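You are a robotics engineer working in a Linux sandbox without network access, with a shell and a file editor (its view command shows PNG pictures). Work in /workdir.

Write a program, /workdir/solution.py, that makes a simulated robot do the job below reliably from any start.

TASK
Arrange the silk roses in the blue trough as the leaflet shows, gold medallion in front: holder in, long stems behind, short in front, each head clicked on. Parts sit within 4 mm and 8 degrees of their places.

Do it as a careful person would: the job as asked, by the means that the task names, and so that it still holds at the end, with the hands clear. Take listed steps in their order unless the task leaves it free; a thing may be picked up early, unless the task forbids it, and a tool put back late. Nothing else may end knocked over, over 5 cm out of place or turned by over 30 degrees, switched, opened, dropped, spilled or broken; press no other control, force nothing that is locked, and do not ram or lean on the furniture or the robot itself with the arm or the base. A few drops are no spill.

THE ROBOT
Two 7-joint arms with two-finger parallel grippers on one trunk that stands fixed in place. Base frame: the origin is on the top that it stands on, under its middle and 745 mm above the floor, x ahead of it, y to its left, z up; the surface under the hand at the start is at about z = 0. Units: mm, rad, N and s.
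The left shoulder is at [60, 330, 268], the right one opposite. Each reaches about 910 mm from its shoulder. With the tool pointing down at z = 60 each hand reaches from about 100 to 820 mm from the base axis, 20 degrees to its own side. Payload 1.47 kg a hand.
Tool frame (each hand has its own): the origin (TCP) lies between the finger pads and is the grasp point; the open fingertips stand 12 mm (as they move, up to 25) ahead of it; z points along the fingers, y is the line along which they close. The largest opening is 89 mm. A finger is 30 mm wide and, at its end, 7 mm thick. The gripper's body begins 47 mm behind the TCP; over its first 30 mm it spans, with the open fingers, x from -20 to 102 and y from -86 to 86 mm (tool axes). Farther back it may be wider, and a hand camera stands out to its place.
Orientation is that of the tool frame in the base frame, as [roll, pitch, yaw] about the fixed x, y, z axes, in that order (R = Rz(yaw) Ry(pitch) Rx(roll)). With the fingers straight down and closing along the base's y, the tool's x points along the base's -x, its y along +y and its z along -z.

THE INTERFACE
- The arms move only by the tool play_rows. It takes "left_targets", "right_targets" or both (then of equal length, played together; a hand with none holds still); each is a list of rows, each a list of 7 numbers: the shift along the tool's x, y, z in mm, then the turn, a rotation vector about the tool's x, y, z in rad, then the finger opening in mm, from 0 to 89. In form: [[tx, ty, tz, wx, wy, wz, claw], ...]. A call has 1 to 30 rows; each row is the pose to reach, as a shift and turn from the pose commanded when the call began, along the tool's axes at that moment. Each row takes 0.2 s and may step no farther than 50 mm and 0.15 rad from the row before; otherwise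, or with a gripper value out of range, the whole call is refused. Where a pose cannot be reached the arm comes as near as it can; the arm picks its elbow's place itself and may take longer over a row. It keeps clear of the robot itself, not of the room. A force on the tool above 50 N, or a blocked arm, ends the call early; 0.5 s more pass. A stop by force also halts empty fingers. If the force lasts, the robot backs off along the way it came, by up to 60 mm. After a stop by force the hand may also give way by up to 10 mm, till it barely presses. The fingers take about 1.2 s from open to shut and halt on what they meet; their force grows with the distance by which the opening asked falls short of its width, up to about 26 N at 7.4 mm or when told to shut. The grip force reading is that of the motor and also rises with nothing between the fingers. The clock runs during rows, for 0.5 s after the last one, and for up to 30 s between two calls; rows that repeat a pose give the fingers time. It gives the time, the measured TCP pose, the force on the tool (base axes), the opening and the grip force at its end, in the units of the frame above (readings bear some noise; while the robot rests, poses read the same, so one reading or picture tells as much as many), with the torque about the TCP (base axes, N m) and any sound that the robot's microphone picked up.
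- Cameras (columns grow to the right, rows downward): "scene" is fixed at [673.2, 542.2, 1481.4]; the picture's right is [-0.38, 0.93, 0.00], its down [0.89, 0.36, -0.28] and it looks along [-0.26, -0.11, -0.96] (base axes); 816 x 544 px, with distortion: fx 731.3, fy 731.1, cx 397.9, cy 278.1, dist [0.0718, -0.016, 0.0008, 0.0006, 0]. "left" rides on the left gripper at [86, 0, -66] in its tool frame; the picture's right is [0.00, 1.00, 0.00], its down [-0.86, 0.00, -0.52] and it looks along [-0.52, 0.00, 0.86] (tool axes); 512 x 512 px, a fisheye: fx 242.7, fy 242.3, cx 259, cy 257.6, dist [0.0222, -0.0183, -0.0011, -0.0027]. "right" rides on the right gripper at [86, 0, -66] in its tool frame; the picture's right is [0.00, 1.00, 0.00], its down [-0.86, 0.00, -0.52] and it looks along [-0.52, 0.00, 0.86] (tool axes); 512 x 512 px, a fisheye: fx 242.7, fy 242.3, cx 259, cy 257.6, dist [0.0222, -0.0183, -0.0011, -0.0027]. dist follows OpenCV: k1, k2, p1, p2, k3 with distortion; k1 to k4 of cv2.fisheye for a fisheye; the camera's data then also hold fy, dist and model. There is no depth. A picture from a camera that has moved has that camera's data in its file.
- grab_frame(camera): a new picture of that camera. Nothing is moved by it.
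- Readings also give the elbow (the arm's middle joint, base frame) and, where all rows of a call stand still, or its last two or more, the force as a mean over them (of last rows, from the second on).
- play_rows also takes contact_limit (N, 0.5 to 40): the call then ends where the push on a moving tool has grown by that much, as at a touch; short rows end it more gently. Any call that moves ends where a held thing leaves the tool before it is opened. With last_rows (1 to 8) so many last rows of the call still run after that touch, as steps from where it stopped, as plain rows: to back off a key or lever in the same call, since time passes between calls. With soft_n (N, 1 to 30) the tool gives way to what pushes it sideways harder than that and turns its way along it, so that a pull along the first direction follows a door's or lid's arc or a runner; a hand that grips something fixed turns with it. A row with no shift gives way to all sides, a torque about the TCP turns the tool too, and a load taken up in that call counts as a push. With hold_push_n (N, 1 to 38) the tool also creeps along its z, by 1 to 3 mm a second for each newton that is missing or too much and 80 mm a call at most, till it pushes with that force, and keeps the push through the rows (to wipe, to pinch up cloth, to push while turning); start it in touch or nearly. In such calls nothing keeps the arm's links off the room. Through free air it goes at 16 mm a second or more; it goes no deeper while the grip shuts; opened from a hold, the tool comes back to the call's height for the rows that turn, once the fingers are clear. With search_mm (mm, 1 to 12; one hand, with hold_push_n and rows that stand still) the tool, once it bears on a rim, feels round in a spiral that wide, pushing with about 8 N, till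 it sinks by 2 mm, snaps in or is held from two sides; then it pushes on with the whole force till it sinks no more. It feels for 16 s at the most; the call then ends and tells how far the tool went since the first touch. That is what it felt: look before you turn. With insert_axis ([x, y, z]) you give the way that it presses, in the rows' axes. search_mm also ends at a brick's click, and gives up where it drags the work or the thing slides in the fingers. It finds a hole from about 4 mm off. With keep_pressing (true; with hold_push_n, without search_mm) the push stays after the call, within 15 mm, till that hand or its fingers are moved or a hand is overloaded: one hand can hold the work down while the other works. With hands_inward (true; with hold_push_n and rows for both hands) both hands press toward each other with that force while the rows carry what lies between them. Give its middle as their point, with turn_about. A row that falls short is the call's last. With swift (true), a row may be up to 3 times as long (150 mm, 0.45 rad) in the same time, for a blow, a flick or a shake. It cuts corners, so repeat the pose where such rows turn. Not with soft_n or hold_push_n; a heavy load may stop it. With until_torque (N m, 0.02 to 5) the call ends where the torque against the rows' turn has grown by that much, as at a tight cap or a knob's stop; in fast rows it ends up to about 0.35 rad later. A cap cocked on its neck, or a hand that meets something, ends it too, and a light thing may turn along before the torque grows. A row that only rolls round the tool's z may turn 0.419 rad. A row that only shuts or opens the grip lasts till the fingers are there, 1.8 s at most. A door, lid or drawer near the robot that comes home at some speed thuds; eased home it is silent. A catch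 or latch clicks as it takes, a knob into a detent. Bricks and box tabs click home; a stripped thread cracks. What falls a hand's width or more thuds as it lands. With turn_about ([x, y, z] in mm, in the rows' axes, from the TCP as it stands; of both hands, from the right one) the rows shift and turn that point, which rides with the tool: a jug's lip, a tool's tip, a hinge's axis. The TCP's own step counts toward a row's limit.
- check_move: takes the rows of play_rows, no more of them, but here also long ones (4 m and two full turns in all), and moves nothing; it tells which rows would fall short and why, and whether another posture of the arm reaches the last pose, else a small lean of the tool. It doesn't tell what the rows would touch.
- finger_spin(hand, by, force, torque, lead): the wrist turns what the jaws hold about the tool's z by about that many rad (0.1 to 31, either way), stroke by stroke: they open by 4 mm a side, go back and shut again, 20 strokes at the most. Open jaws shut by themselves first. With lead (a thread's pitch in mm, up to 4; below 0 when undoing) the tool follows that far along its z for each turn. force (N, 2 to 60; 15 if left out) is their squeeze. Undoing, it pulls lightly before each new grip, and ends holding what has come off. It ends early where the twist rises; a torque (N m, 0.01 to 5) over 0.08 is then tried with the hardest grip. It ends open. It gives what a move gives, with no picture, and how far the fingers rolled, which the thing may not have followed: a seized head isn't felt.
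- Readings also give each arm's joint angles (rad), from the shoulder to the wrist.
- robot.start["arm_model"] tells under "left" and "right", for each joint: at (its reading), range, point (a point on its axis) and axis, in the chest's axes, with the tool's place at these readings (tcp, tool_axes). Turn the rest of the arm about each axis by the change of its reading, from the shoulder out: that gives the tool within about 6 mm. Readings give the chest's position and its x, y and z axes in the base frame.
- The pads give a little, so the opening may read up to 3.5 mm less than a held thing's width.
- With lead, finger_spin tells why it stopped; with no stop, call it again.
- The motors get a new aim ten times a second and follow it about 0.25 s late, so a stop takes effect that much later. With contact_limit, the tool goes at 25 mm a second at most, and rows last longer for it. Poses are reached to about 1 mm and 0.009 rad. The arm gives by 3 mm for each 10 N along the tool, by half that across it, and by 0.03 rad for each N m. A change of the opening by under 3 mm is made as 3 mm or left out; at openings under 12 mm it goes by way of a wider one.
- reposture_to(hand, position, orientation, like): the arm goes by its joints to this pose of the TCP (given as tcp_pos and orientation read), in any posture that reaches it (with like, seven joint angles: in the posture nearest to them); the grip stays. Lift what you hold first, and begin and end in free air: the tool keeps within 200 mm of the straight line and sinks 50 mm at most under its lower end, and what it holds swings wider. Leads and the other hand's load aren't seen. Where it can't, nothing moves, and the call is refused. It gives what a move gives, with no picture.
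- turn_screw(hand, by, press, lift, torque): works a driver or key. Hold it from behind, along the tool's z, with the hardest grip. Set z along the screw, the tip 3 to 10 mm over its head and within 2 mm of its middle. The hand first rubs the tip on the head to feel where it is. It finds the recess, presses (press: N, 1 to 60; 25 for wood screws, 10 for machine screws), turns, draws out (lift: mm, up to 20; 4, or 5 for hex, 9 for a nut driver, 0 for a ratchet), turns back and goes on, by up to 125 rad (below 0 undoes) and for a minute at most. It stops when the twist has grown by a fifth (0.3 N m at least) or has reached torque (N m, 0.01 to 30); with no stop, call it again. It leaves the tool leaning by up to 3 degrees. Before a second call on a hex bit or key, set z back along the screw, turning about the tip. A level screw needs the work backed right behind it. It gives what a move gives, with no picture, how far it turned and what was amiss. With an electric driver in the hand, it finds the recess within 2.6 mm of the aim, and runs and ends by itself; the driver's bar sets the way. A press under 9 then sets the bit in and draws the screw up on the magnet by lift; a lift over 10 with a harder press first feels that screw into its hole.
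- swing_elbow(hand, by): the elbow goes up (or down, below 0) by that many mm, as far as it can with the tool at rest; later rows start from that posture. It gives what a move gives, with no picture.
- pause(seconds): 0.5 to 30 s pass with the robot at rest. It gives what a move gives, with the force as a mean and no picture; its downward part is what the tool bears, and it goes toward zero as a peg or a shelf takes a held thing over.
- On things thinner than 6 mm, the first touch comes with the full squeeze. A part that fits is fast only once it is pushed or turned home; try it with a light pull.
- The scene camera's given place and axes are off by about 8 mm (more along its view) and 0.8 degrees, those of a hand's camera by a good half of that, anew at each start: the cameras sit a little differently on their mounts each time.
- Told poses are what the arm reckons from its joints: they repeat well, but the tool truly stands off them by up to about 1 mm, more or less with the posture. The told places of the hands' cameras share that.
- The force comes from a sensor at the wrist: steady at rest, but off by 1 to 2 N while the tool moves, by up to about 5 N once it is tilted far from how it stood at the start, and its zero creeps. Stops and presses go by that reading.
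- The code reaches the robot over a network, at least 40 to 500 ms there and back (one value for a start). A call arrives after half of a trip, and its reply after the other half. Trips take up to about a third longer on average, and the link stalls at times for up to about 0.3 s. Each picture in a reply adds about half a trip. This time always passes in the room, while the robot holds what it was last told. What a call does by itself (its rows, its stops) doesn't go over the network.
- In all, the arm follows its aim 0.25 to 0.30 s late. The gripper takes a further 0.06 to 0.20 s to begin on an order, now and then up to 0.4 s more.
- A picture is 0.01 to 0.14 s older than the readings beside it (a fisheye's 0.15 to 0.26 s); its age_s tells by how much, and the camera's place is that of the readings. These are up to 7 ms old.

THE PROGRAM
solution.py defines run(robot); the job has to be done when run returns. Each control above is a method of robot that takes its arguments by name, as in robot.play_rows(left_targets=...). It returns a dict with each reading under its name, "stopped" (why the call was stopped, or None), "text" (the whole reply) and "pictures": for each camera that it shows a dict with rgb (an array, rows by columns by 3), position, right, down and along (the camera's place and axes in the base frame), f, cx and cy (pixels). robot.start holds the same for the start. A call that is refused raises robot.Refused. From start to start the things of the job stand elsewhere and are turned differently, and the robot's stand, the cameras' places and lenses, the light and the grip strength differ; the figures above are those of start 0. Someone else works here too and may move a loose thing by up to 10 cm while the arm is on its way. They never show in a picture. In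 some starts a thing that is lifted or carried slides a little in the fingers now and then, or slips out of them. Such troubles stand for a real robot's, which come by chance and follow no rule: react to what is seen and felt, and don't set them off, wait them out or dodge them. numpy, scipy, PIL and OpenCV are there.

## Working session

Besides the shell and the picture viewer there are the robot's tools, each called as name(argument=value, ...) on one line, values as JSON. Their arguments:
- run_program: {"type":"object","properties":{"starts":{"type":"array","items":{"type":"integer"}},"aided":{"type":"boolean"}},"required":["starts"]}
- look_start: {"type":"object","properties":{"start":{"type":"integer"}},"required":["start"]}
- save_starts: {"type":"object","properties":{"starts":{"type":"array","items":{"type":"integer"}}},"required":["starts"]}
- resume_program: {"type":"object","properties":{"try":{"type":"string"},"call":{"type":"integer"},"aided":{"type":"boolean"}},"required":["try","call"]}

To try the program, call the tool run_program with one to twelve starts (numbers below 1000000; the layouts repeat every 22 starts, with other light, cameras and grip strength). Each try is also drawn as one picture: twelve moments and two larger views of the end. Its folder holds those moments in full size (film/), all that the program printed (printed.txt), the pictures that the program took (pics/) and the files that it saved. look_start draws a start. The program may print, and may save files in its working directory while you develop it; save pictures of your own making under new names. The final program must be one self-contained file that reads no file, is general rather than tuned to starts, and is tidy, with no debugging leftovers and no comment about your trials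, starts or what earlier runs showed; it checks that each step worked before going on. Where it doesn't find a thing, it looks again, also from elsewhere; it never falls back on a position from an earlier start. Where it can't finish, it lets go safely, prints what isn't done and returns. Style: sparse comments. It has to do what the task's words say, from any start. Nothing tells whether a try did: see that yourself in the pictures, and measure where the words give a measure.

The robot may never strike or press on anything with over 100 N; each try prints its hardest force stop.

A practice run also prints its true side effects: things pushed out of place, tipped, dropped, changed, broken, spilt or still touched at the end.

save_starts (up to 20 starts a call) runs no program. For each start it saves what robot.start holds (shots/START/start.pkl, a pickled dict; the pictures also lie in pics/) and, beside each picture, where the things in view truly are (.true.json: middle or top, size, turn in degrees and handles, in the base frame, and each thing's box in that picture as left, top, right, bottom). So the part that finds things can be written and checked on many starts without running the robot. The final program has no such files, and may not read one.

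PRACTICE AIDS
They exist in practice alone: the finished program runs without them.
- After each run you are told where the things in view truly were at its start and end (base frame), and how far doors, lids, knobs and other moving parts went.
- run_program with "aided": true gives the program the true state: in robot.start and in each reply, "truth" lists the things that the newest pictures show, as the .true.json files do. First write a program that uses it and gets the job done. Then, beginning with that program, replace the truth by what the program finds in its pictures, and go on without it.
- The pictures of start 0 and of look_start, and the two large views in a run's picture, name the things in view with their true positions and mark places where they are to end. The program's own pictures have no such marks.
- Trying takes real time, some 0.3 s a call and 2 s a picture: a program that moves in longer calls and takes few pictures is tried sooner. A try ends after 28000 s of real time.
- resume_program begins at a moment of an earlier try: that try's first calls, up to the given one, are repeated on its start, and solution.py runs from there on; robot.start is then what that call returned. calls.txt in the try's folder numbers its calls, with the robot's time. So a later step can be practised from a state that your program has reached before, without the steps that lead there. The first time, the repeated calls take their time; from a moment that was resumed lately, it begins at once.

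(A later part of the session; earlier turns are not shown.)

```bash
cd /workdir; sed -n 1,420p dev/job.py
```

```text
# Holes are numbered as in HOLES; the odd ones are in the back row, away from the medallion.
STEMS = {3: "long", 5: "long", 1: "long", 2: "short", 4: "short", 0: "short"}
HEADS = {0: "pink", 2: "yellow", 4: "pink", 1: "white", 3: "red", 5: "white"}
GRASP = {"long": 119.0, "short": 92.0}
ASKEW = math.radians(20)
# Headings at which the pads meet flats of a head's rim; gripped on a corner, it twists.
FLATS = PI / 14 * np.array([1, -1, 3, -3, 13, 15, 7])
CRUISE = 275.0
LENS = np.array([86.0, 0.0, -66.0])
STATIONS = (0, 217, 1.3), (1, 217, -1.4), (1, 165, 1.4), (2, 165, 0), (2, 217, 1.3), (0, 165, -1.3)


def hand(claw):
    """Boxes (low and high corner, in the tool's axes) round the fingers, links, body, camera and wrist."""
    half = np.array([[[-16, claw / 2 - 9, -330], [16, claw / 2 + 16, 26]], [[-9, 0, -330], [9, 58 + claw / 3, -25]],
                     [[-26, 0, -330], [32, 55, -47]], [[30, 0, -330], [114, 25, -62]],
                     [[-55, 0, -330], [55, 55, -115]]])
    return np.vstack([half, half * [1, -1, 1]])


def around(step, turns):
    """Offsets in a plane, from the middle outward."""
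    grid = box(*[np.arange(-turns, turns + 1)] * 2, [0]) @ [[1, 0, 0], [0.5, 0.87, 0], [0, 0, 0]]
    offsets = [step * p for p in grid if np.linalg.norm(p) < turns + 0.1]
    return sorted(offsets, key=lambda p: math.hypot(p[0], 1.1 * p[1]))


def stem_grips(stem):
    """Tool poses that bring the fingertips' lowest edge to a fallen stem's axis. The first one lets it be stood up."""
    neck = min(LENGTH[stem.kind] - 10, 90)
    others = itertools.product((0, 0.25, -0.25, 0.45, -0.45), (0, 0.35, -0.35, 0.7, -0.7),
                               (neck, 24, LENGTH[stem.kind] - 14, 9), (0, PI))
    for roll, lean, along, side in ((0, np.clip(stem.lean - 0.6, 0, 1), neck, PI), *others):
        R = spin(bearing(stem.R[:, 2])) @ Rot.from_euler("yx", [lean, roll]).as_matrix() @ down(side)
        grasp = stem.point([0, 0, along])
        if R[2, 0] > -0.4 and 15 * abs(roll) < max(grasp[2] - BOARD - 2, 1):
            yield grasp - R @ [np.clip(-45 * R[2, 0], -15, 15), 0, 26], R


def head_grips(head):
    """Tool poses across a fallen head's rim; those that close in its plane and point along its axis come first."""
    axis, poses = head.R[:, 2], []
    for lean, turn in itertools.product((1.1, SIDE[0], 0.6, 0.3, 0), np.arange(12) * PI / 6):
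        R = tipped(bearing(axis) + turn, lean) @ down(PI)
        p = head.p - 12 * R[:, 2]
        p[2] += max(BOARD + 3 - (p + R @ [-15, 0, 23])[2], 0)
        if abs(axis @ R[:, 1]) < 0.45:
            poses += [(p, R), (p + 8 * UP, R)]
    return sorted(poses, key=lambda pose: 5 * abs(axis @ pose[1][:, 1]) + axis @ pose[1][:, 2])


class Job:
    def __init__(self, robot):
        self.robot, self.arm = robot, Arm(robot, "left")
        self.mount = np.zeros(6)
        self.board = self.grid = self.trough = self.holder = self.view = None
        self.held = self.width = self.taken = None
        self.stems, self.heads, self.loose, self.sockets = {}, {}, [], []
        self.chosen, self.gripped = [], []
        self.filled = self.upset = self.firm = False
        self.surveys = 0
        self.troubles = Trouble, robot.Refused, ValueError, cv2.error

    # Moving and looking

    def look(self):
        return View(self.robot.grab_frame(camera="left")["pictures"]["left"], self.arm, self.mount)

    def postures(self, p, R):
        return [q for q in self.arm.chain.postures(p, R) if q[5] * self.arm.wrist > 0]

    def reaches(self, p, R):
        return bool(self.postures(p, R))

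    def strain(self, p, heading):
        """How far the last joint is turned at this pose."""
        return min((abs(q[6]) for q in self.postures(p, down(heading))), default=PI)

    def obstacles(self):
        handle = Thing("handle", self.trough.p, self.trough.R)
        return np.vstack([thing.cloud() for thing in (*self.loose, *self.placed(), *self.sockets, self.trough, handle)])

    def clear(self, p, R, heights=(0,), margin=5):
        """Whether the hand keeps off all known things, at this pose raised by each of the heights."""
        points, boxes = ((self.obstacles() - p) @ R)[:, None], hand(1.4 * self.width if self.held else self.arm.claw)
        return not any((abs(points - z * R[2] - boxes.mean(1)) < np.ptp(boxes, axis=1) / 2 + margin).all(2).any()
                       for z in heights)

    def room(self, p, R, margin=5):
        """Whether the hand can come straight down to this pose. It chooses the wrist's posture for that."""
        forearm = (p - 330 * R[:, 2] - self.board.p) @ self.board.R[:, 1]
        if forearm < 205 - margin and self.clear(p, R, range(7, 170, 20), margin):
            for _ in range(2):
                if self.reaches(p, R) and self.reaches(at(p, CRUISE), R):
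                    return True
                self.arm.wrist *= -1
        return False

    def rise(self, z=CRUISE, gently=0):
        if gently:
            self.arm.shift(gently * UP, step=6)
        for _ in range(3):
            if self.arm.p[2] < z - 5:
                self.arm.shift((z - self.arm.p[2]) * UP, step=25)
        if self.held:
            self.holding()

    def fly(self, *poses):
        """Go over the things to the first of these poses that is in reach."""
        for p, R in sorted(poses, key=lambda pose: not self.reaches(*pose)):
            if self.arm.travel(p, R):
                return
            if self.held:
                self.holding()
            if self.arm.stopped:
                raise Trouble("the arm met something on its way")
        raise Trouble("a place is out of reach")

    def hover(self, p, headings, ahead=0.0):
        """Fly to one of these headings, with the point ahead of the TCP at p."""
        self.fly(*[(p - ahead * way(a), down(a)) for a in headings])

    def ease(self, p, R=None, step=8, limit=4):
        if not self.arm.move(p, R, step=step, contact_limit=limit):
            raise Trouble("the hand touched something")

    def spot_board(self):
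        """Find the work board from high up. Its y axis points back toward the arm."""
        chain, views = self.arm.chain, []
        self.rise(360)
        self.surveys += 1
        for turn in (0.3, -0.2, -0.7):
            self.hover(at(chain.shoulder + (300 + 30 * self.surveys) * way(turn), 360), (PI, 2.5, 3.8))
            views.append(self.look())
        grid = Grid(Thing("table", at(chain.shoulder + 300 * way(0), 0)), 1400, 1600, 8)
        board = find_outline(views, grid, "board", (760, 320, BOARD))
        if board is None:
            raise Trouble("the board isn't seen")
        self.board = board.moved(0, spin(PI * (board.R[:, 1] @ (board.p - chain.shoulder) > 0)), board.p)
        self.grid, chain.ahead = Grid(self.board, 1000, 420, 2), -self.board.R[:, 1]

    def survey(self, reach=340):
        """Pictures along a zigzag over the board, from other places each time."""
        self.rise()
        self.surveys += 1
        xs, y = np.linspace(-reach, reach, round(reach / 75) + 1 + self.surveys % 2), 20 * ((self.surveys + 1) % 3) - 50
        views = []
        for k, x in enumerate(xs[::-1] if (self.arm.p - self.board.p) @ self.board.R[:, 0] > 0 else xs):
            p = self.board.point([x, y + 30 * (-1) ** k, CRUISE])
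            self.hover(p, self.board.yaw + PI / 2 + np.array([0, -0.65, 0.65]))
            views.append(self.look())
        return views

    def lengthwise(self, thing):
        return thing.yaw % PI + np.array([0, PI])

    def nearer_first(self, headings):
        return sorted(headings, key=lambda a: abs(wrap(a - self.arm.yaw)))

    def place(self, hole):
        return at(self.trough.point(HOLES[hole]), TOP)

    def placed(self):
        return [thing.on(self.trough) for thing in (*self.stems.values(), *self.heads.values())]

    def in_hand(self):
        return [self.held.on(self.arm)] if self.held else []

    def refit_trough(self, views, trough, blurs=(3, 1)):
        things = [thing.on(trough) for thing in (*self.stems.values(), *self.heads.values())] + self.in_hand()
        cover = "filled trough" if self.filled else "trough"
        return fit(without(views, things), cover, trough, (9, 9, 0, 0, 0, 0.2), blurs=blurs)

    def track(self):
        """Find the trough again from where the hand is. True if it is where it was."""
        self.view = self.look()
        seen = self.refit_trough([self.view], self.trough)
        if seen.share > 0.8 and np.abs(seen.point(HOLES) - self.trough.point(HOLES)).max() < 3.5:
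            return True
        seen = self.refit_trough([self.view], seen, (5, 2, 1))
        self.trough = seen if seen.share > 0.8 else self.spot_trough(self.survey(200))
        return False

    def approach(self, go):
        """Make a move that depends on the trough's place, till the trough is found where it was."""
        for _ in range(4):
            go()
            if self.held:
                self.holding()
            if self.track():
                return
        raise Trouble("the trough doesn't stay put")

    def spot_trough(self, views):
        seen = find_outline(views, self.grid, "trough", (210, 105, 82))
        if seen is None:
            raise Trouble("the trough isn't seen")
        if self.trough and seen.R[:, 0] @ self.trough.R[:, 0] < 0:
            seen = seen.moved(0, spin(PI), seen.p)
        return self.refit_trough(nearest(views, seen.p, 2), seen, (5, 2, 1))

    def tool_pose(self, target):
        """The pose of the tool that brings the held thing to target."""
        R = target.R @ self.held.R.T
        return target.p - R @ self.held.p, R

    def take(self, thing, width):
        self.arm.grip(0)
        if abs(self.arm.gap - width) > 3.5:
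            self.arm.grip(min(89, width + 25))
            raise Trouble(f"the grip missed ({thing.kind})")
        held, pads = thing.seen_from(self.arm), np.array([1, 0, 1])
        self.held = Thing(held.kind, held.p * pads, turning(held.R[:, 2], held.R[:, 2] * pads) @ held.R)
        self.width, self.taken = width, Thing("tool", self.arm.p, self.arm.R)

    def lift(self, z=CRUISE):
        """Raise what was gripped. If it is caught, a light and steady pull eases it out."""
        arm = self.arm
        free, rest = arm.p[2] + 22, arm.force[2]
        arm.shift(25 * UP, step=6, contact_limit=5)
        for _ in range(40):
            if arm.p[2] > free:
                return self.rise(z)
            arm.shift(np.clip(3 - 0.3 * (rest - arm.force[2]), 0, 3) * UP, settle=12)
        self.release(self.width + 12)
        raise Trouble("it is caught")

    def holding(self):
        if self.arm.gap < 0.6 * self.width:
            kind, self.held = self.held.kind, None
            raise Trouble(f"it slipped out of the fingers ({kind})")

    def release(self, claw):
        self.arm.grip(claw)
        self.held = None

    def lower(self):
        """Lower the held thing onto the board, let go and rise."""
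        arm = self.arm
        lowest = self.held.on(arm).cloud()[:, 2].min()
        if arm.shift((BOARD + 20 - lowest) * UP, step=12, contact_limit=3):
            arm.shift(-36 * UP, step=2, contact_limit=2)
        self.release(min(89, self.width + 20))
        self.rise(gently=40)

    def laying(self, p, heading):
        """How the held thing may come to lie at p, and the tool's poses to leave it there and to take it again."""
        thing = self.held.on(self.arm)
        if thing.kind in LENGTH:
            laid = lying(at(p, BOARD + 9), way(heading), [thing.kind])[1]
            turned = Thing(thing.kind, laid.p, spin(heading - bearing(thing.R[:, 2])) @ thing.R)
            return laid, self.tool_pose(turned), next(stem_grips(laid))
        laid, aslant = Thing(thing.kind, at(p, SIDE[1]), tipped(heading, SIDE[0])), math.atan2(*-self.held.R[::2, 2])
        R = tipped(heading + PI * (aslant < -0.1), np.clip(-aslant, -0.45, 1.1)) @ down(PI)
        return laid, (laid.p - R @ self.held.p, R), head_grips(laid)[0]

    def lay_down(self):
        """Lay the held thing on another, free part of the board, where there is room to take it again."""
        taken = np.vstack([self.obstacles(), self.held.on(self.taken).middle()])[:, :2]
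        length, gap = (LENGTH[self.held.kind], 35) if self.held.kind in LENGTH else (0, 55)
        places = self.board.point(box((0, 45, -45, 90, -90, 150, -150), (-100, -70, -125), [0]))
        for p, a in itertools.product(places, self.board.yaw + PI / 4 * np.array([0, 4, 1, 3, 5, 7, 2, 6])):
            laid, tool, again = self.laying(p, a)
            ends = laid.point(np.outer((0, 0.5, 1), length * UP))[:, None, :2]
            if np.linalg.norm(taken - ends, axis=2).min() > gap and self.room(*again, 12) and self.room(*tool):
                self.fly((at(tool[0], CRUISE), tool[1]))
                self.lower()
                return laid
        raise Trouble("there is no free place on the board")

    def set_down(self):
        """Put a stem on a free place, a head or the holder back where it was taken."""
        self.rise(CRUISE + 30)
        if self.held.kind in LENGTH:
            return self.lay_down()
        p, R = self.taken.p, self.taken.R
        self.fly((at(p, CRUISE), R))
        self.ease(p + 25 * UP, R, step=20)
        self.arm.move(p - 2 * UP, R, step=2, contact_limit=3)
        self.release(self.width + 22)

    def inspect(self, thing):
        """Pictures of a fallen thing from three sides."""
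        middle, views = thing.middle(), []
        for turn in (0.5, 2.6, 4.7):
            self.rise()
            self.hover(at(middle, CRUISE), bearing(thing.R[:, 2]) + turn + np.array([0, 0.4, -0.4]))
            for z in np.arange(middle[2] + 100, CRUISE, 25):
                if self.clear(at(middle, z - 5), self.arm.R, range(0, 140, 20)):
                    self.ease(at(middle, z), step=20)
                    break
            views.append(self.look())
        return views

    def reach_down(self, grips, ahead):
        """Come down to just over a grip that has room, if possible with the point ahead of the TCP at a new place."""
        self.rise()
        for again, margin, (p, R) in itertools.product((False, True), (5, 0), grips):
            if any(span(p + ahead * R[:, 2], tried) < 8 for tried in self.gripped) == again and self.room(p, R, margin):
                self.fly((at(p, CRUISE), R))
                if self.arm.can_move(p - 5 * UP):
                    break
        else:
            raise Trouble("there is no room for the hand")
        self.gripped.append(p + ahead * R[:, 2])
        self.ease(p + 45 * UP, R, step=15)
        self.ease(p + 14 * UP, R, step=8)
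        return p, R

    # Trough and holder

    def prepare(self):
        """Find trough and holder, calibrate the camera on the holder's holes, and find the front."""
        self.arm.grip(89)
        self.spot_board()
        self.arm.wrist = -1
        views = self.survey()
        self.holder = self.spot_holder(views)
        for _ in range(4):
            sights = []
            for k, z, aside in STATIONS:
                heading = bearing(self.holder.p - self.arm.chain.shoulder) + 1.1 + 2 * k
                self.hover(at(self.holder.p - 70 * way(heading + aside), z), heading + np.array([0, 0.4, -0.4]))
                view = self.look()
                match = match_holes(view, TOP - 27, 0.15)
                if match:
                    sights.append((view, *match))
                    self.holder = match[0]
            if len(sights) > 4:
                mount, self.holder, error = calibrate(sights)
                if error < 0.5:
                    break
            else:
                self.holder = self.spot_holder(self.survey())
        else:
            raise Trouble("the camera couldn't be calibrated")
        self.mount = mount
        self.trough = self.spot_trough([view.place(mount) for view in views])
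        self.overlook()
        self.find_front()

    def find_front(self):
        """Look at the trough's far side: it bears the medallion, or it is plain blue and is the back."""
        if self.trough.R[:, 1] @ (self.trough.p - self.arm.chain.shoulder) > 0:
            self.trough = self.trough.moved(0, spin(PI), self.trough.p)
        middle, plain = self.trough.point(box(np.arange(-6, 7, 2), [-52], np.arange(54, 67, 2))), 0
        headings = self.trough.yaw - PI / 2 + np.array([0, 0.5, -0.5, 1, -1])
        for aside in (0, 50, -50, 90, -90):
            self.hover(self.trough.point([aside, -150, 215]), headings, LENS[0])
            view = self.look()
            gold, blue = (np.nan_to_num(view.sample(COVER[cover](view), middle)).mean() for cover in ("gold", "trough"))
            if gold > 0.3:
                return
            plain += blue > 0.6
            if plain == 2:
                self.trough = self.trough.moved(0, spin(PI), self.trough.p)
                return
        raise Trouble("the medallion isn't seen")

    def spot_holder(self, views):
        matches = [(span(view.p, match[0].p), match[0]) for view in views
                   for match in [match_holes(view, TOP - 27, 0.15)] if match]
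        if not matches:
            raise Trouble("the holder isn't seen")
        return min(matches, key=lambda match: match[0])[1]

    def overlook(self):
        """Measure the empty trough from straight above."""
        self.rise(215)
        self.approach(lambda: self.hover(at(self.trough.p, 215), self.lengthwise(self.trough), 60))
        self.trough = self.refit_trough([self.view], self.trough)

    def pick_holder(self):
        arm = self.arm
        arm.grip(89)
        self.overlook()
        for _ in range(6):
            self.hover(at(self.holder.p, 215), self.lengthwise(self.holder))
            before = self.holder
            self.ease(at(before.p, 150), step=20)
            match = match_holes(self.look(), TOP - 27, 0.04)
            self.holder = match[0] if match else self.spot_holder(self.survey())
            if match and span(before.p, self.holder.p) < 1.5:
                break
            self.rise(215)
        else:
            raise Trouble("the holder doesn't stay put")
        heading = arm.yaw + wrap(self.holder.yaw - arm.yaw, PI)
        arm.claw = 40
        self.ease(at(self.holder.p, 115), down(heading), step=15)
        self.ease(at(self.holder.p, 81), down(heading))
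        self.take(Thing("holder", self.holder.p, spin(heading)), 10)
        self.lift(228)

    def put_holder(self):
        arm = self.arm
        self.pick_holder()
        for _ in range(2):
            self.track()
            self.hover(at(self.trough.p, 228), self.nearer_first(self.lengthwise(self.trough)))
            level = lambda p, z: Thing("holder", at(p, z), spin(arm.yaw + wrap(self.trough.yaw - arm.yaw, PI)))
            for z in (150, 135):
                self.holding()
                seen = fit([self.look()], "holder", self.held.on(arm), (3, 1, 5, 0.01, 0.03, 0.05), arm.R, arm.p)
                self.held = seen.seen_from(arm)
                arm.move(*self.tool_pose(level(self.trough.p, z)), step=10, contact_limit=5)
            for offset in around(2.2, 1):
                self.aim(level(self.trough.p + offset, 135), 5)
                if arm.shift(-16 * UP, step=3, contact_limit=5):
                    arm.shift(-46 * UP, step=5, contact_limit=6)
                self.holding()
                if self.held.on(arm).p[2] < TOP + 15:
                    self.release(40)
                    self.filled = True
                    return self.rise(215)
                arm.shift((135 - self.held.on(arm).p[2]) * UP, step=8)
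            self.rise(228)
            self.hover(at(self.holder.p, 228), self.lengthwise(self.holder))
        raise Trouble("the holder doesn't go into the trough")
```

```bash
cd /workdir; sed -n 420,860p dev/job.py
```

```text
    def check_holder(self):
        self.arm.grip(89)
        for turn in (0, 1, -1):
            self.approach(lambda: self.hover(at(self.trough.p, 215), self.lengthwise(self.trough) + turn, 40))
            match = match_holes(self.view, TOP, 0.025)
            if match and span(match[0].p, self.trough.p) < 6:
                return
        raise Trouble("the holder doesn't sit in the trough")

    # Stems

    def pick_stem(self, stem, hole):
        arm, length = self.arm, LENGTH[stem.kind]
        goal, foot = self.place(hole), stem.p[2]
        self.rise()
        facing = stem.yaw + PI * (way(stem.yaw) @ way(self.board.yaw + 1) < 0)
        self.hover(at(stem.p, 230), facing + np.array([0.8, 0.8 + PI, -0.8, PI - 0.8]))
        arm.grip(24)
        views = [self.look()]
        stem = self.study(views, stem)

        def merit(a):
            pick, put = down(stem.yaw + a), down(self.trough.yaw + a)
            return (not self.clear(at(stem.p, foot + GRASP[stem.kind]), pick),
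                    not (self.reaches(at(goal, 310), put) and self.reaches(at(stem.p, 230), pick)))

        heading = stem.yaw + min((ASKEW, PI - ASKEW, -ASKEW, PI + ASKEW), key=merit)
        self.hover(at(stem.p, 230), [heading])
        self.ease(at(stem.p, foot + length + 42), down(heading), step=15)
        views.append(self.look())
        seen = self.study(views, stem)
        if span(seen.p, stem.p) > 4 or seen.kind != stem.kind:
            raise Trouble("the stem has moved")
        heading += wrap(seen.yaw - stem.yaw, PI)
        self.ease(at(seen.p, seen.p[2] + length + 30), down(heading))
        self.ease(at(seen.p, seen.p[2] + GRASP[stem.kind]), down(heading))
        self.take(Thing(seen.kind, seen.p, seen.R), 8)
        self.sockets.append(Thing("socket", at(seen.p, BOARD)))
        self.lift(GRASP[stem.kind] + 160)

    def study(self, views, stem):
        """A standing stem's length, place and heading, from close by."""
        guesses = [Thing(kind, stem.p, spin(stem.yaw + turn), stem.sunk) for kind in LENGTH for turn in (0, PI)]
        doubt = (4, 4, 0.5 * len(views) - 0.5, 0, 0, 0.3)
        seen = max((fit(views, "stem", guess, doubt) for guess in guesses), key=lambda seen: seen.gain)
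        if seen.share < 0.75:
            raise Trouble("the stem isn't where it was")
        return seen

    def spot_hole(self, view, hole):
        spots = [spot for spot in view.hit(view.holes(), TOP) if span(spot, self.place(hole)) < 7]
        return spots[0] if spots else self.place(hole)

    def pinch(self):
        """Where the pads hold the stem, in the tool's axes."""
        return self.held.point([0, 0, (15 * UP - self.held.p) @ self.held.R[:, 2]])

    def sight(self, view, cover, doubt, blurs):
        """Measure the held stem in a view. Its turn about the upright is left as it was."""
        arm = self.arm
        self.holding()
        view.hide([part for thing in self.placed() for part in thing.parts()], 2)
        view.hide([arm.p + box((-16, 16), (-9, 9), (-25, 28)) @ arm.R.T], 1)
        stem, pivot = self.held.on(arm), arm.p + arm.R @ self.pinch()
        axes = np.column_stack([np.cross(stem.R[:, 2], arm.R[:, 1]), arm.R[:, 1], -stem.R[:, 2]])
        seen = fit([view], cover, stem, doubt, axes, pivot, blurs)
        self.held = Thing(stem.kind, seen.p, seen.R @ spin(stem.yaw - seen.yaw)).seen_from(arm)

    def gauge(self):
        """Measure a stem that is held aslant. Its grip stays trusted unless it has clearly turned in the fingers."""
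        arm, gripped, pinch = self.arm, self.held, self.pinch()
        for aside in (30, -60, 90, -120, 0):
            view, = without([self.look()], [*self.loose, *self.placed(), self.trough])
            foot = gripped.on(arm).point(box(*[np.arange(-8, 9, 2)] * 2, (-10, 0, 15)))
            if np.isfinite(view.sample(view.light, foot)).all() or not aside:
                break
            arm.shift(aside * arm.R[:, 1], step=20)
        self.sight(view, "stem", (3, 0.5, 4, 0.05, 0.15, 0.5), (3, 1))
        ray, across = self.held.p - LENS, np.cross(self.held.R[:, 2], [0, 1, 0])
        self.firm = self.firm and abs(across @ gripped.R[:, 2]) < 0.08
        if self.firm:
            self.held = gripped
            self.sight(view, "stem", (0, 0.5, 3, 0.05, 0, 0.5), (3, 1))
        else:
            self.held = self.held.moved(ray * ((pinch - self.held.p) @ across) / (ray @ across))

    def aim(self, target, limit=3):
        """Bring the held thing to target, closing the gap that the first move leaves."""
        p, R = self.tool_pose(target)
        for _ in range(3):
            moved = self.arm.move(p, R, step=8, settle=1, contact_limit=limit)
            if not moved or span(self.held.on(self.arm).p, target.p) < 0.25:
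                break

    def peck(self, hole, goal, yaw, rings):
        """Try the held stem at goal and round about it till it sinks in, and let go. False if it doesn't."""
        arm, kind = self.arm, self.held.kind
        level, touched = TOP + 7, False
        for offset in [np.zeros(3)] + around(0.9, rings):
            self.aim(Thing(kind, at(goal + spin(arm.yaw) @ offset, level), spin(yaw)))
            arm.shift((TOP - 8 - level) * UP, step=2, contact_limit=2.5)
            if not arm.stopped:
                arm.shift((FLOOR - 7 - self.held.on(arm).p[2]) * UP, step=5, contact_limit=4)
            self.holding()
            foot = self.held.on(arm).p
            if foot[2] < TOP - 12:
                # The holder has some play in the trough; the stem draws it to the middle.
                arm.shift(self.place(hole) - goal, contact_limit=5)
                self.release(24)
                stem = Thing(kind, at(self.place(hole), FLOOR), spin(yaw), TOP - FLOOR)
                self.stems[hole] = stem.seen_from(self.trough)
                return True
            if not touched or foot[2] > TOP + 0.5:
                # The touch tells how far along the stem, or else along the line of sight, the foot is.
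                ray, touched = self.held.R[:, 2] if self.firm else self.held.p - LENS, True
                foot = self.held.p + ray * (TOP - foot[2]) / (arm.R @ ray)[2]
                self.held = Thing(kind, foot, turning(self.held.R[:, 2], self.pinch() - foot) @ self.held.R)
            level = self.held.on(arm).p[2] + 2.5
            arm.shift(2.5 * UP)
        return False

    def put_stem(self, hole, turn=0):
        """Put the held stem into a hole, its leaves turned by so much from the trough's length."""
        def over(goal, z):
            return self.tool_pose(Thing(self.held.kind, at(goal, z), self.trough.R @ spin(turn)))

        self.approach(lambda: self.fly(over(self.place(hole), 200)))
        goal, aslant = self.spot_hole(self.view, hole), self.held.R[2, 2] > -0.95
        for rings in (1, 2, 3):
            self.firm = aslant and rings == 1
            if aslant:
                self.ease(*over(goal, 200), step=12)
                self.gauge()
            for _ in range(2):
                self.ease(*over(goal, TOP + 28), step=12)
                before, view = self.held, self.look()
                goal = self.spot_hole(view, hole)
                if not aslant:
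                    view.hide([goal + ring(5, 0)], 1)
                    self.sight(view, "stem on holder", (0.5, 0.4, 2, 0.012, 0.03, 0.2), (2, 1))
                if np.linalg.norm(before.p - self.held.p) < 2:
                    break
            if self.peck(hole, goal, self.trough.yaw + turn, rings):
                return
        raise Trouble("the stem doesn't go into its hole")

    def measure(self, view, hole, *turns):
        """The stem in a hole as a view shows it, tried with these turns; None if it isn't seen there."""
        stem = self.stems[hole].on(self.trough)
        things = [thing for thing in self.placed() if span(thing.p, stem.p) > 10] + self.in_hand()
        view.hide([part for thing in things for part in thing.parts()], 2)
        guesses = [stem.moved(0, spin(turn), stem.p) for turn in turns]
        seen = max((fit([view], "stem on holder", guess, (2, 2, 0, 0, 0, 0.3)) for guess in guesses),
                   key=lambda seen: seen.gain)
        return seen if seen.share > 0.5 and span(seen.p, stem.p) < 9 else None

    def check_stem(self, hole):
        """Look down on a stem in its hole, and turn it if its leaves don't run along the trough."""
        arm = self.arm
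        for turns in (3, 2, 1, 0):
            self.rise(225)
            arm.move(at(self.place(hole), 225) - LENS[0] * way(arm.yaw))
            stem = self.measure(self.look(), hole, 0, PI / 3, -PI / 3)
            if stem is None:
                del self.stems[hole]
                raise Trouble("the stem isn't in its hole")
            self.stems[hole] = stem.seen_from(self.trough)
            error = wrap(self.trough.yaw - stem.yaw, PI)
            if not turns or abs(error) < 0.075:
                return
            above, headings = at(stem.p, 225), self.lengthwise(self.trough) - np.sign(error) * ASKEW - error
            self.hover(above, sorted(headings, key=lambda a: max(self.strain(above, a), self.strain(above, a + error))))
            self.ease(at(stem.p, FLOOR + GRASP[stem.kind]))
            arm.grip(0)
            arm.move(arm.p, down(arm.yaw + error), contact_limit=6)
            arm.grip(24)

    def study_fallen(self, stem):
        grid = Grid(Thing("board", at(stem.middle(), 0)), 200, 200, 2)
        found = find_fallen(self.inspect(stem), grid, self.trough, self.loose + self.placed(), [stem.kind], [stem])
        if not found or found[0].share < 0.65:
            raise Trouble("the stem isn't where it was")
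        return found[0]

    def grip_fallen(self, stem):
        p, R = self.reach_down(stem_grips(stem), 26)
        height = p[2] + 26 * R[2, 2] - 15 * abs(R[2, 0]) - BOARD
        self.arm.move(p - (height + 3 if 6 < height < 18 else 9) * UP, R, step=2, contact_limit=3)
        if self.arm.p[2] > p[2] - 1.5:
            raise Trouble("the fingers don't get down beside the stem")
        self.take(stem, 8)
        self.gripped = []
        self.lift(CRUISE + 30)

    def stand_up(self, stem, hole):
        """Take a fallen stem aslant, if need be after moving it to a free place, and put it in with a tilted hand."""
        for _ in range(3):
            self.arm.grip(16)
            self.grip_fallen(self.study_fallen(stem))
            if self.held.R[2, 2] < -0.7:
                for turn in sorted(np.arange(16) * PI / 8, key=lambda a: abs(wrap(a, PI))):
                    upright = Thing(stem.kind, at(self.place(hole), FLOOR), self.trough.R @ spin(turn))
                    if self.room(*self.tool_pose(upright)):
                        self.put_stem(hole, turn)
                        self.rise()
                        self.arm.wrist = -1
                        return self.hover(at(upright.p, CRUISE), self.lengthwise(self.trough), LENS[0])
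                raise Trouble("there is no room for the hand at the hole")
            stem = self.lay_down()
        raise Trouble("the stem can't be taken so that it will stand up")

    def tries(self, thing):
        return sum(span(thing.middle(), p) < 20 for p in self.chosen)

    def choose(self, kind):
        """The next thing of a kind: what lies on the trough comes first, what lies or has failed before comes last."""
        if not any(thing.kind == kind for thing in self.loose):
            self.take_stock()
        things = [thing for thing in self.loose if thing.kind == kind]
        if not things:
            raise Trouble("none is seen")
        thing = min(things, key=lambda thing: (
            not within(self.trough, thing.middle(), 0), self.tries(thing), thing.lean > 0.1,
            span(thing.p, self.trough.p)))
        self.chosen.append(thing.middle())
        self.loose.remove(thing)
        return thing

    def plant(self, hole):
        stem = self.choose(STEMS[hole])
        if stem.lean > 0.1 or within(self.trough, stem.p, 15) or self.tries(stem) > 2:
            self.upset = True
            self.stand_up(stem, hole)
        else:
            self.pick_stem(stem, hole)
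            self.put_stem(hole)
        self.check_stem(hole)

    def take_stock(self):
        self.arm.grip(89)
        views, grid, self.loose = self.survey(), Grid(self.board, 760, 300, 2), []
        for colour in sorted(set(HEADS.values())):
            wanted = sum(HEADS[hole] == colour and hole not in self.heads for hole in HEADS)
            heads = find_heads(views, grid, self.trough, colour)
            if len(heads) < wanted:
                heads += [head for head in sorted(find_heads(views, grid, self.trough, colour, True), key=self.tries)
                          if all(span(head.p, other.p) > 40 for other in heads)]
            self.loose += heads[:wanted]
        self.loose += find_standing(views, self.grid, self.trough)
        known = self.loose + self.placed()
        missing = [kind for kind in LENGTH for _ in range(3 - sum(thing.kind == kind for thing in known))]
        if missing:
            self.loose += find_fallen(views, self.grid, self.trough, known, sorted(set(missing)))[:len(missing)]

    # Heads

    def pick_head(self, head, hole):
        def merit(a):
            pick, put = down(head.yaw + a), down(self.trough.yaw + a)
            return (not self.clear(head.p + 5 * UP, pick), not self.reaches(at(head.p, 240), pick),
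                    not self.reaches(at(self.place(hole), CRUISE), put))

        self.rise()
        self.arm.claw = 70
        heading = head.yaw + min(FLATS, key=merit)
        self.hover(at(head.p, CRUISE), [heading])
        for z in (140, 100):
            self.ease(at(head.p, z), down(heading), step=20)
            view, before = self.look(), head
            head = fit([view], head.kind, head, (9, 9, 0, 0, 0, 0), blurs=(5, 2, 1))
            if head.share < 0.8 or shade(view, head) != head.kind:
                raise Trouble("the head isn't where it was")
        if span(before.p, head.p) > 4:
            raise Trouble("the head has moved")
        self.ease(head.p + 5 * UP, down(heading))
        self.take(head, 48)
        if head.p[2] > 46:
            self.sockets.append(Thing("pin", at(head.p, BOARD)))
        self.lift()

    def fetch_head(self, head, hole):
        """Take a head that may have fallen. It is set down as upright as the wrist allows, till it stands."""
        for _ in range(6):
            self.arm.grip(66)
            head = fit_head(without(self.inspect(head), [*self.loose, *self.placed(), self.trough]), head)
            if head.share < 0.6:
                raise Trouble("the head isn't where it was")
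            if head.lean < 0.1:
                return self.pick_head(Thing(head.kind, head.p, self.board.R), hole)
            self.ease(*self.reach_down(head_grips(head), -60), step=3)
            self.take(head, 48)
            self.gripped = []
            self.lift()
            head = self.lay_down()
        raise Trouble("the head doesn't stand up")

    def put_head(self, hole):
        arm, kind = self.arm, self.held.kind
        seat = FLOOR + LENGTH[STEMS[hole]] + 21
        turns = np.array([a for a in (self.held.yaw, self.held.yaw + PI, *FLATS) if abs(wrap(a, PI)) < 0.8])
        self.approach(lambda: self.hover(at(self.stems[hole].on(self.trough).p, CRUISE), self.trough.yaw + turns))
        goal, R = (self.measure(self.view, hole, 0) or self.stems[hole].on(self.trough)).p, arm.R.copy()
        upright = lambda p, z: Thing(kind, at(p, z), down(bearing(R[:, 0])) @ self.held.R)
        outward = at(goal - arm.chain.shoulder, 0) / span(goal, arm.chain.shoulder)
        self.ease(*self.tool_pose(upright(goal, seat + 22)), step=12)
        level, highest = seat + 18, seat + 8
        for offset in around(1.7, 1) + around(1.7, 3):
            self.aim(upright(goal + R @ offset, level))
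            arm.shift((seat - 6 - level) * UP, step=2.5, contact_limit=3)
            self.holding()
            z = self.held.on(arm).p[2]
            highest = max(highest, z)
            if z < highest - 2:
                arm.shift(-9 * (UP + 0.3 * outward), step=2, contact_limit=17)
                if "snap" in arm.text:
                    arm.move(*self.tool_pose(upright(self.place(hole), self.held.on(arm).p[2] + 0.5)), contact_limit=8)
                    self.release(62)
                    self.heads[hole] = Thing(kind, at(self.place(hole), seat + 2.5)).seen_from(self.trough)
                    return
            level = highest + 3
            arm.shift((level - self.held.on(arm).p[2]) * UP)
        raise Trouble("the head doesn't click on")

    def spot_head(self, views, hole):
        head = self.heads[hole].on(self.trough)
        others = [self.heads[other].on(self.trough) for other in self.heads if other != hole]
        seen = fit(without(views, others), head.kind, head, (4, 4, 0, 0, 0, 0))
        if seen.share < 0.6 or span(seen.p, head.p) > 10:
            del self.heads[hole]
            raise Trouble(f"the {head.kind} head isn't on its stem")
        return seen

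    def crown(self, hole):
        (self.fetch_head if self.upset else self.pick_head)(self.choose(HEADS[hole]), hole)
        self.put_head(hole)
        self.rise(self.arm.p[2] + 55)
        self.spot_head([self.look()], hole)

    def straighten(self):
        """Look the roses over from two sides, and draw those that lean upright with the fingertips."""
        arm = self.arm
        for rounds in (3, 2, 1, 0):
            self.rise(330)
            arm.grip(0)
            views = []
            for heading in self.nearer_first(self.lengthwise(self.trough)):
                self.hover(at(self.trough.p, 330), heading + np.array([0, 0.4, -0.4]), LENS[0])
                views.append(self.look())
            heads = {hole: self.spot_head(views, hole) for hole in list(self.heads)}
            offsets = {hole: at(head.p - self.place(hole), 0) for hole, head in heads.items()}
            common = np.clip(np.median([np.zeros(3), *offsets.values()], 0), -1.5, 1.5)
            leaning = [hole for hole, offset in offsets.items()
                       if max(span(offset, common), np.linalg.norm(offset) - 1) > (3.2 if rounds else 4)]
            if not leaning:
                return
            for hole in leaning if rounds else []:
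                top = heads[hole].p + 35.5 * UP
                self.ease(at(top, CRUISE), step=20)
                self.ease(top + 8 * UP)
                arm.shift(-14 * UP, step=1, contact_limit=1.5)
                arm.shift(common - offsets[hole] - UP, step=1.5)
                self.rise(gently=10)
        raise Trouble("a rose still leans")

    # The whole job

    def attempt(self, name, step, done=lambda: False, tries=4):
        for _ in range(tries):
            try:
                step()
                return True
            except self.troubles as trouble:
                print(f"{name}: {trouble}")
                self.recover()
                self.loose, self.arm.wrist, self.upset = [], -1, True
                if done():
                    return True
        return False

    def recover(self):
        for let_go in (self.set_down, self.set_down, self.lower):
            try:
                if self.held:
                    let_go()
                return self.rise()
            except self.troubles as trouble:
                print(f"letting go: {trouble}")

    def recheck(self, hole):
        self.rise()
        self.arm.grip(24)
        self.hover(at(self.place(hole), CRUISE), self.nearer_first(self.lengthwise(self.trough)), LENS[0])
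        self.check_stem(hole)

    def plant_all(self):
        for tries in (6, 4):
            for hole, kind in STEMS.items():
                if hole not in self.stems:
                    self.attempt(f"{kind} stem", lambda: self.plant(hole), lambda: hole in self.stems, tries)
            for hole in list(self.stems) if self.upset else []:
                self.attempt("checking a stem", lambda: self.recheck(hole), lambda: hole not in self.stems, 2)
            self.upset = False

    def crown_all(self):
        self.loose = []
        for last, (hole, colour) in itertools.product((False, True), HEADS.items()):
            # A back head waits for the one before it, as it would be in the fingers' way.
            if hole in self.stems and hole not in self.heads and (last or hole % 2 == 0 or hole - 1 in self.heads):
                self.attempt(f"{colour} head", lambda: self.crown(hole))
        if not self.attempt("looking the roses over", self.straighten, tries=2):
            print("not done: the roses may lean")

    def park_right(self):
        right = Arm(self.robot, "right")
        if right.p[1] > -250:
            right.move(at(right.p, max(right.p[2], 330)))
            right.move(np.array([480, -380, 380]), down(PI / 2), step=40)

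    def run(self):
        self.park_right()
        if (self.attempt("finding the trough", self.prepare) and self.attempt("holder", self.put_holder)
                and self.attempt("holder's seat", self.check_holder)):
            self.plant_all()
            self.crown_all()
        else:
            print("not done: holder")
        for wanted, done, name in ((STEMS, self.stems, "stem"), (HEADS, self.heads, "head")):
            for hole in sorted(set(wanted) - set(done)):
                print(f"not done: {wanted[hole]} {name} in place {hole}")
        self.rise(330)


def run(robot):
    Job(robot).run()
```

```bash
cd /workdir; cat dev/dbg.py; echo ------; grep -l "leant" runs/*/dbg.txt runs/*/printed.txt runs/*/calls.txt 2>/dev/null; echo; grep -h -o "the [a-z ]* leant on[^;]*;[^.]*" runs/*/dbg.txt | sort | uniq -c; ls runs/073_start1006 | head -20
```

```text
import json, pickle, traceback, sys as _sys
np.set_printoptions(precision=2, suppress=True, linewidth=200)
LOG = []; TXT = open('dbg.txt', 'w'); STATE = {'t': 0, 'truth': []}
def note(*a): print('%6.1f' % STATE['t'], *a, file=TXT, flush=True)
_read = Arm.read
def read(s, rep):
    _read(s, rep); STATE['t'] = rep['time_s']
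    x = [l[:160] for l in rep['text'].split('\n') if not l.startswith(('right_', 'left_', 'chest', 'time', 'left joints', 'right joints')) and not any(k in l for k in ('picture', 'hardest press', 'stops so far'))]
    if x: note('  X', s.p, s.force, x)
Arm.read = read
def look(s):
    rep = s.robot.grab_frame(camera='left'); STATE['truth'] = rep.get('truth', [])
    f = _sys._getframe(1); tag = f.f_code.co_name + '<' + f.f_back.f_code.co_name
    LOG.append(dict(tag=tag, truth=STATE['truth'], p=s.arm.p.tolist(), R=s.arm.R.tolist(), yaw=s.arm.yaw, gap=s.arm.gap, t=STATE['t'], q=s.arm.q.tolist(), mount=s.mount.tolist(),
                    held=s.held and [s.held.kind, s.held.p.tolist(), s.held.R.tolist()], placed=[[t.kind, t.p.tolist(), t.R.tolist()] for t in s.placed()]))
    json.dump(LOG, open('log.json', 'w'))
    note('look', len(LOG) - 1, tag, s.arm.p, round(s.arm.yaw, 2), s.arm.gap)
    return View(rep['pictures']['left'], s.arm, s.mount)
Job.look = look
def truth_of(t):
    key = {'long': 'rose stem', 'short': 'rose stem', 'trough': 'trough', 'holder': 'holder'}.get(t.kind, 'silk')
    c = t.point([0, 0, {'long': 64, 'short': 46.5, 'trough': 47, 'holder': -10}.get(t.kind, -10.5)])
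    T = [u for u in STATE['truth'] if key in u['name']]
    if not T: return ''
    u = min(T, key=lambda u: np.linalg.norm(c - u['centre']))
    return 'err %s yaw %.1f tilt %.1f/%d' % (c - u['centre'], wrap(math.degrees(t.yaw) - u['yaw'], 360 if t.kind in LENGTH else 180), math.degrees(t.lean), u['tilt'])
_fit = fit
def fit(views, cover, thing, *a, **k):
    r = _fit(views, cover, thing, *a, **k); who = _sys._getframe(1).f_code.co_name
    if who not in ('<listcomp>', '<genexpr>', 'fit_head') and not (who == 'best_fit' and (len(k.get('blurs')) == 1 or r.lean == 0 and r.share > 0.75)):
        note('  fit', who, r.kind, r.p, 'd', r.p - thing.p, 'dyaw %.1f share %.2f' % (math.degrees(wrap(r.yaw - thing.yaw)), r.share), truth_of(r))
    return r
def spy(name, show=lambda s, r: ''):
    f = getattr(Job, name)
    def g(s, *a, **k):
        r = f(s, *a, **k); note(name, show(s, r)); return r
    setattr(Job, name, g)
spy('study', lambda s, r: '%s %s yaw %.1f share %.2f %s' % (r.kind, r.p, math.degrees(r.yaw), r.share, truth_of(r)))
spy('spot_board', lambda s, r: '%s %.1f %s' % (s.board.p, math.degrees(s.board.yaw), [(t['centre'], t['yaw']) for t in STATE['truth'] if 'board' in t['name']]))
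spy('prepare', lambda s, r: '%s trough %s %.1f' % (s.mount * [1, 1, 1, 1e3, 1e3, 1e3], s.trough.p, math.degrees(s.trough.yaw)))
spy('sight', lambda s, r: 'held %s' % (s.held.p)); spy('gauge', lambda s, r: 'held %s %s %s' % (s.held.p, truth_of(s.held.on(s.arm)), 'FIRM' * int(s.firm))); spy('spot_hole', lambda s, r: r)
spy('aim', lambda s, r: s.held.on(s.arm).p)
spy('take', lambda s, r: '%s %s gap %.1f' % (s.held.kind, s.held.p, s.arm.gap))
spy('take_stock', lambda s, r: [(t.kind, t.middle().round().tolist(), round(t.lean, 1)) for t in s.loose if t.kind in LENGTH] + [len(s.loose)])
spy('lift', lambda s, r: s.arm.force); spy('peck', lambda s, r: r); spy('put_stem'); spy('stand_up'); spy('put_head'); spy('put_holder')
_cal = calibrate
def calibrate(s):
    r = _cal(s); note('calibrate', len(s), r[0] * [1, 1, 1, 1e3, 1e3, 1e3], r[2], truth_of(r[1])); return r
_init = Trouble.__init__
Trouble.__init__ = lambda s, *a: (note('TROUBLE', *a), Exception.__init__(s, *a))[1]

spy('lay_down', lambda s, r: '%s %s %.0f' % (r.kind, r.middle(), math.degrees(bearing(r.R[:, 2]))))
spy('study_fallen', lambda s, r: '%s %s %.0f lean %.0f share %.2f %s' % (r.kind, r.middle(), math.degrees(bearing(r.R[:, 2])), math.degrees(r.lean), r.share, truth_of(r)))
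spy('grip_fallen', lambda s, r: 'tool z %s held z %s q %s' % (s.arm.R[:, 2], s.held.R[:, 2], s.arm.q))
_run = Job.run
def run_(s):
    try:
        _run(s)
    except Exception:
        note(traceback.format_exc()); print(traceback.format_exc())
    s.look()
Job.run = run_
------
runs/025_start120/dbg.txt
runs/040_start19/dbg.txt
runs/041_start11/dbg.txt
runs/044_start10/dbg.txt
runs/061_start1140/dbg.txt
runs/061_start458/dbg.txt
runs/063_start1008/dbg.txt
runs/064_start1008/dbg.txt
runs/073_start1006/dbg.txt
runs/014_start10/printed.txt

      1 the left forearm leant on something, up to 85 N', 'stopped in row 2 (left hand): the arm was blocked (forearm on something outside); the commanded pose is now the measured one']
      1 the left forearm leant on something, up to 85 N', 'stopped in row 3 (left hand): the arm was blocked (forearm on something outside); the commanded pose is now the measured one']
      1 the left forearm leant on something, up to 93 N', 'stopped in row 5 (left hand): the arm was blocked (forearm on something outside); the commanded pose is now the measured one']
      1 the left forearm leant on something, up to 93 N', 'stopped in row 6 (left hand): the arm was blocked (forearm on something outside); the commanded pose is now the measured one']
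      1 the left forearm leant on something, up to 94 N', 'stopped in row 5 (left hand): the arm was blocked (forearm on something outside); the commanded pose is now the measured one']
      1 the left upper arm leant on something, up to 53 N', 'stopped (left hand): the arm was blocked (upper arm on something outside); the commanded pose is now the measured one']
calls.txt
dbg.txt
film
film.png
log.json
pics
printed.txt
solution.py
```

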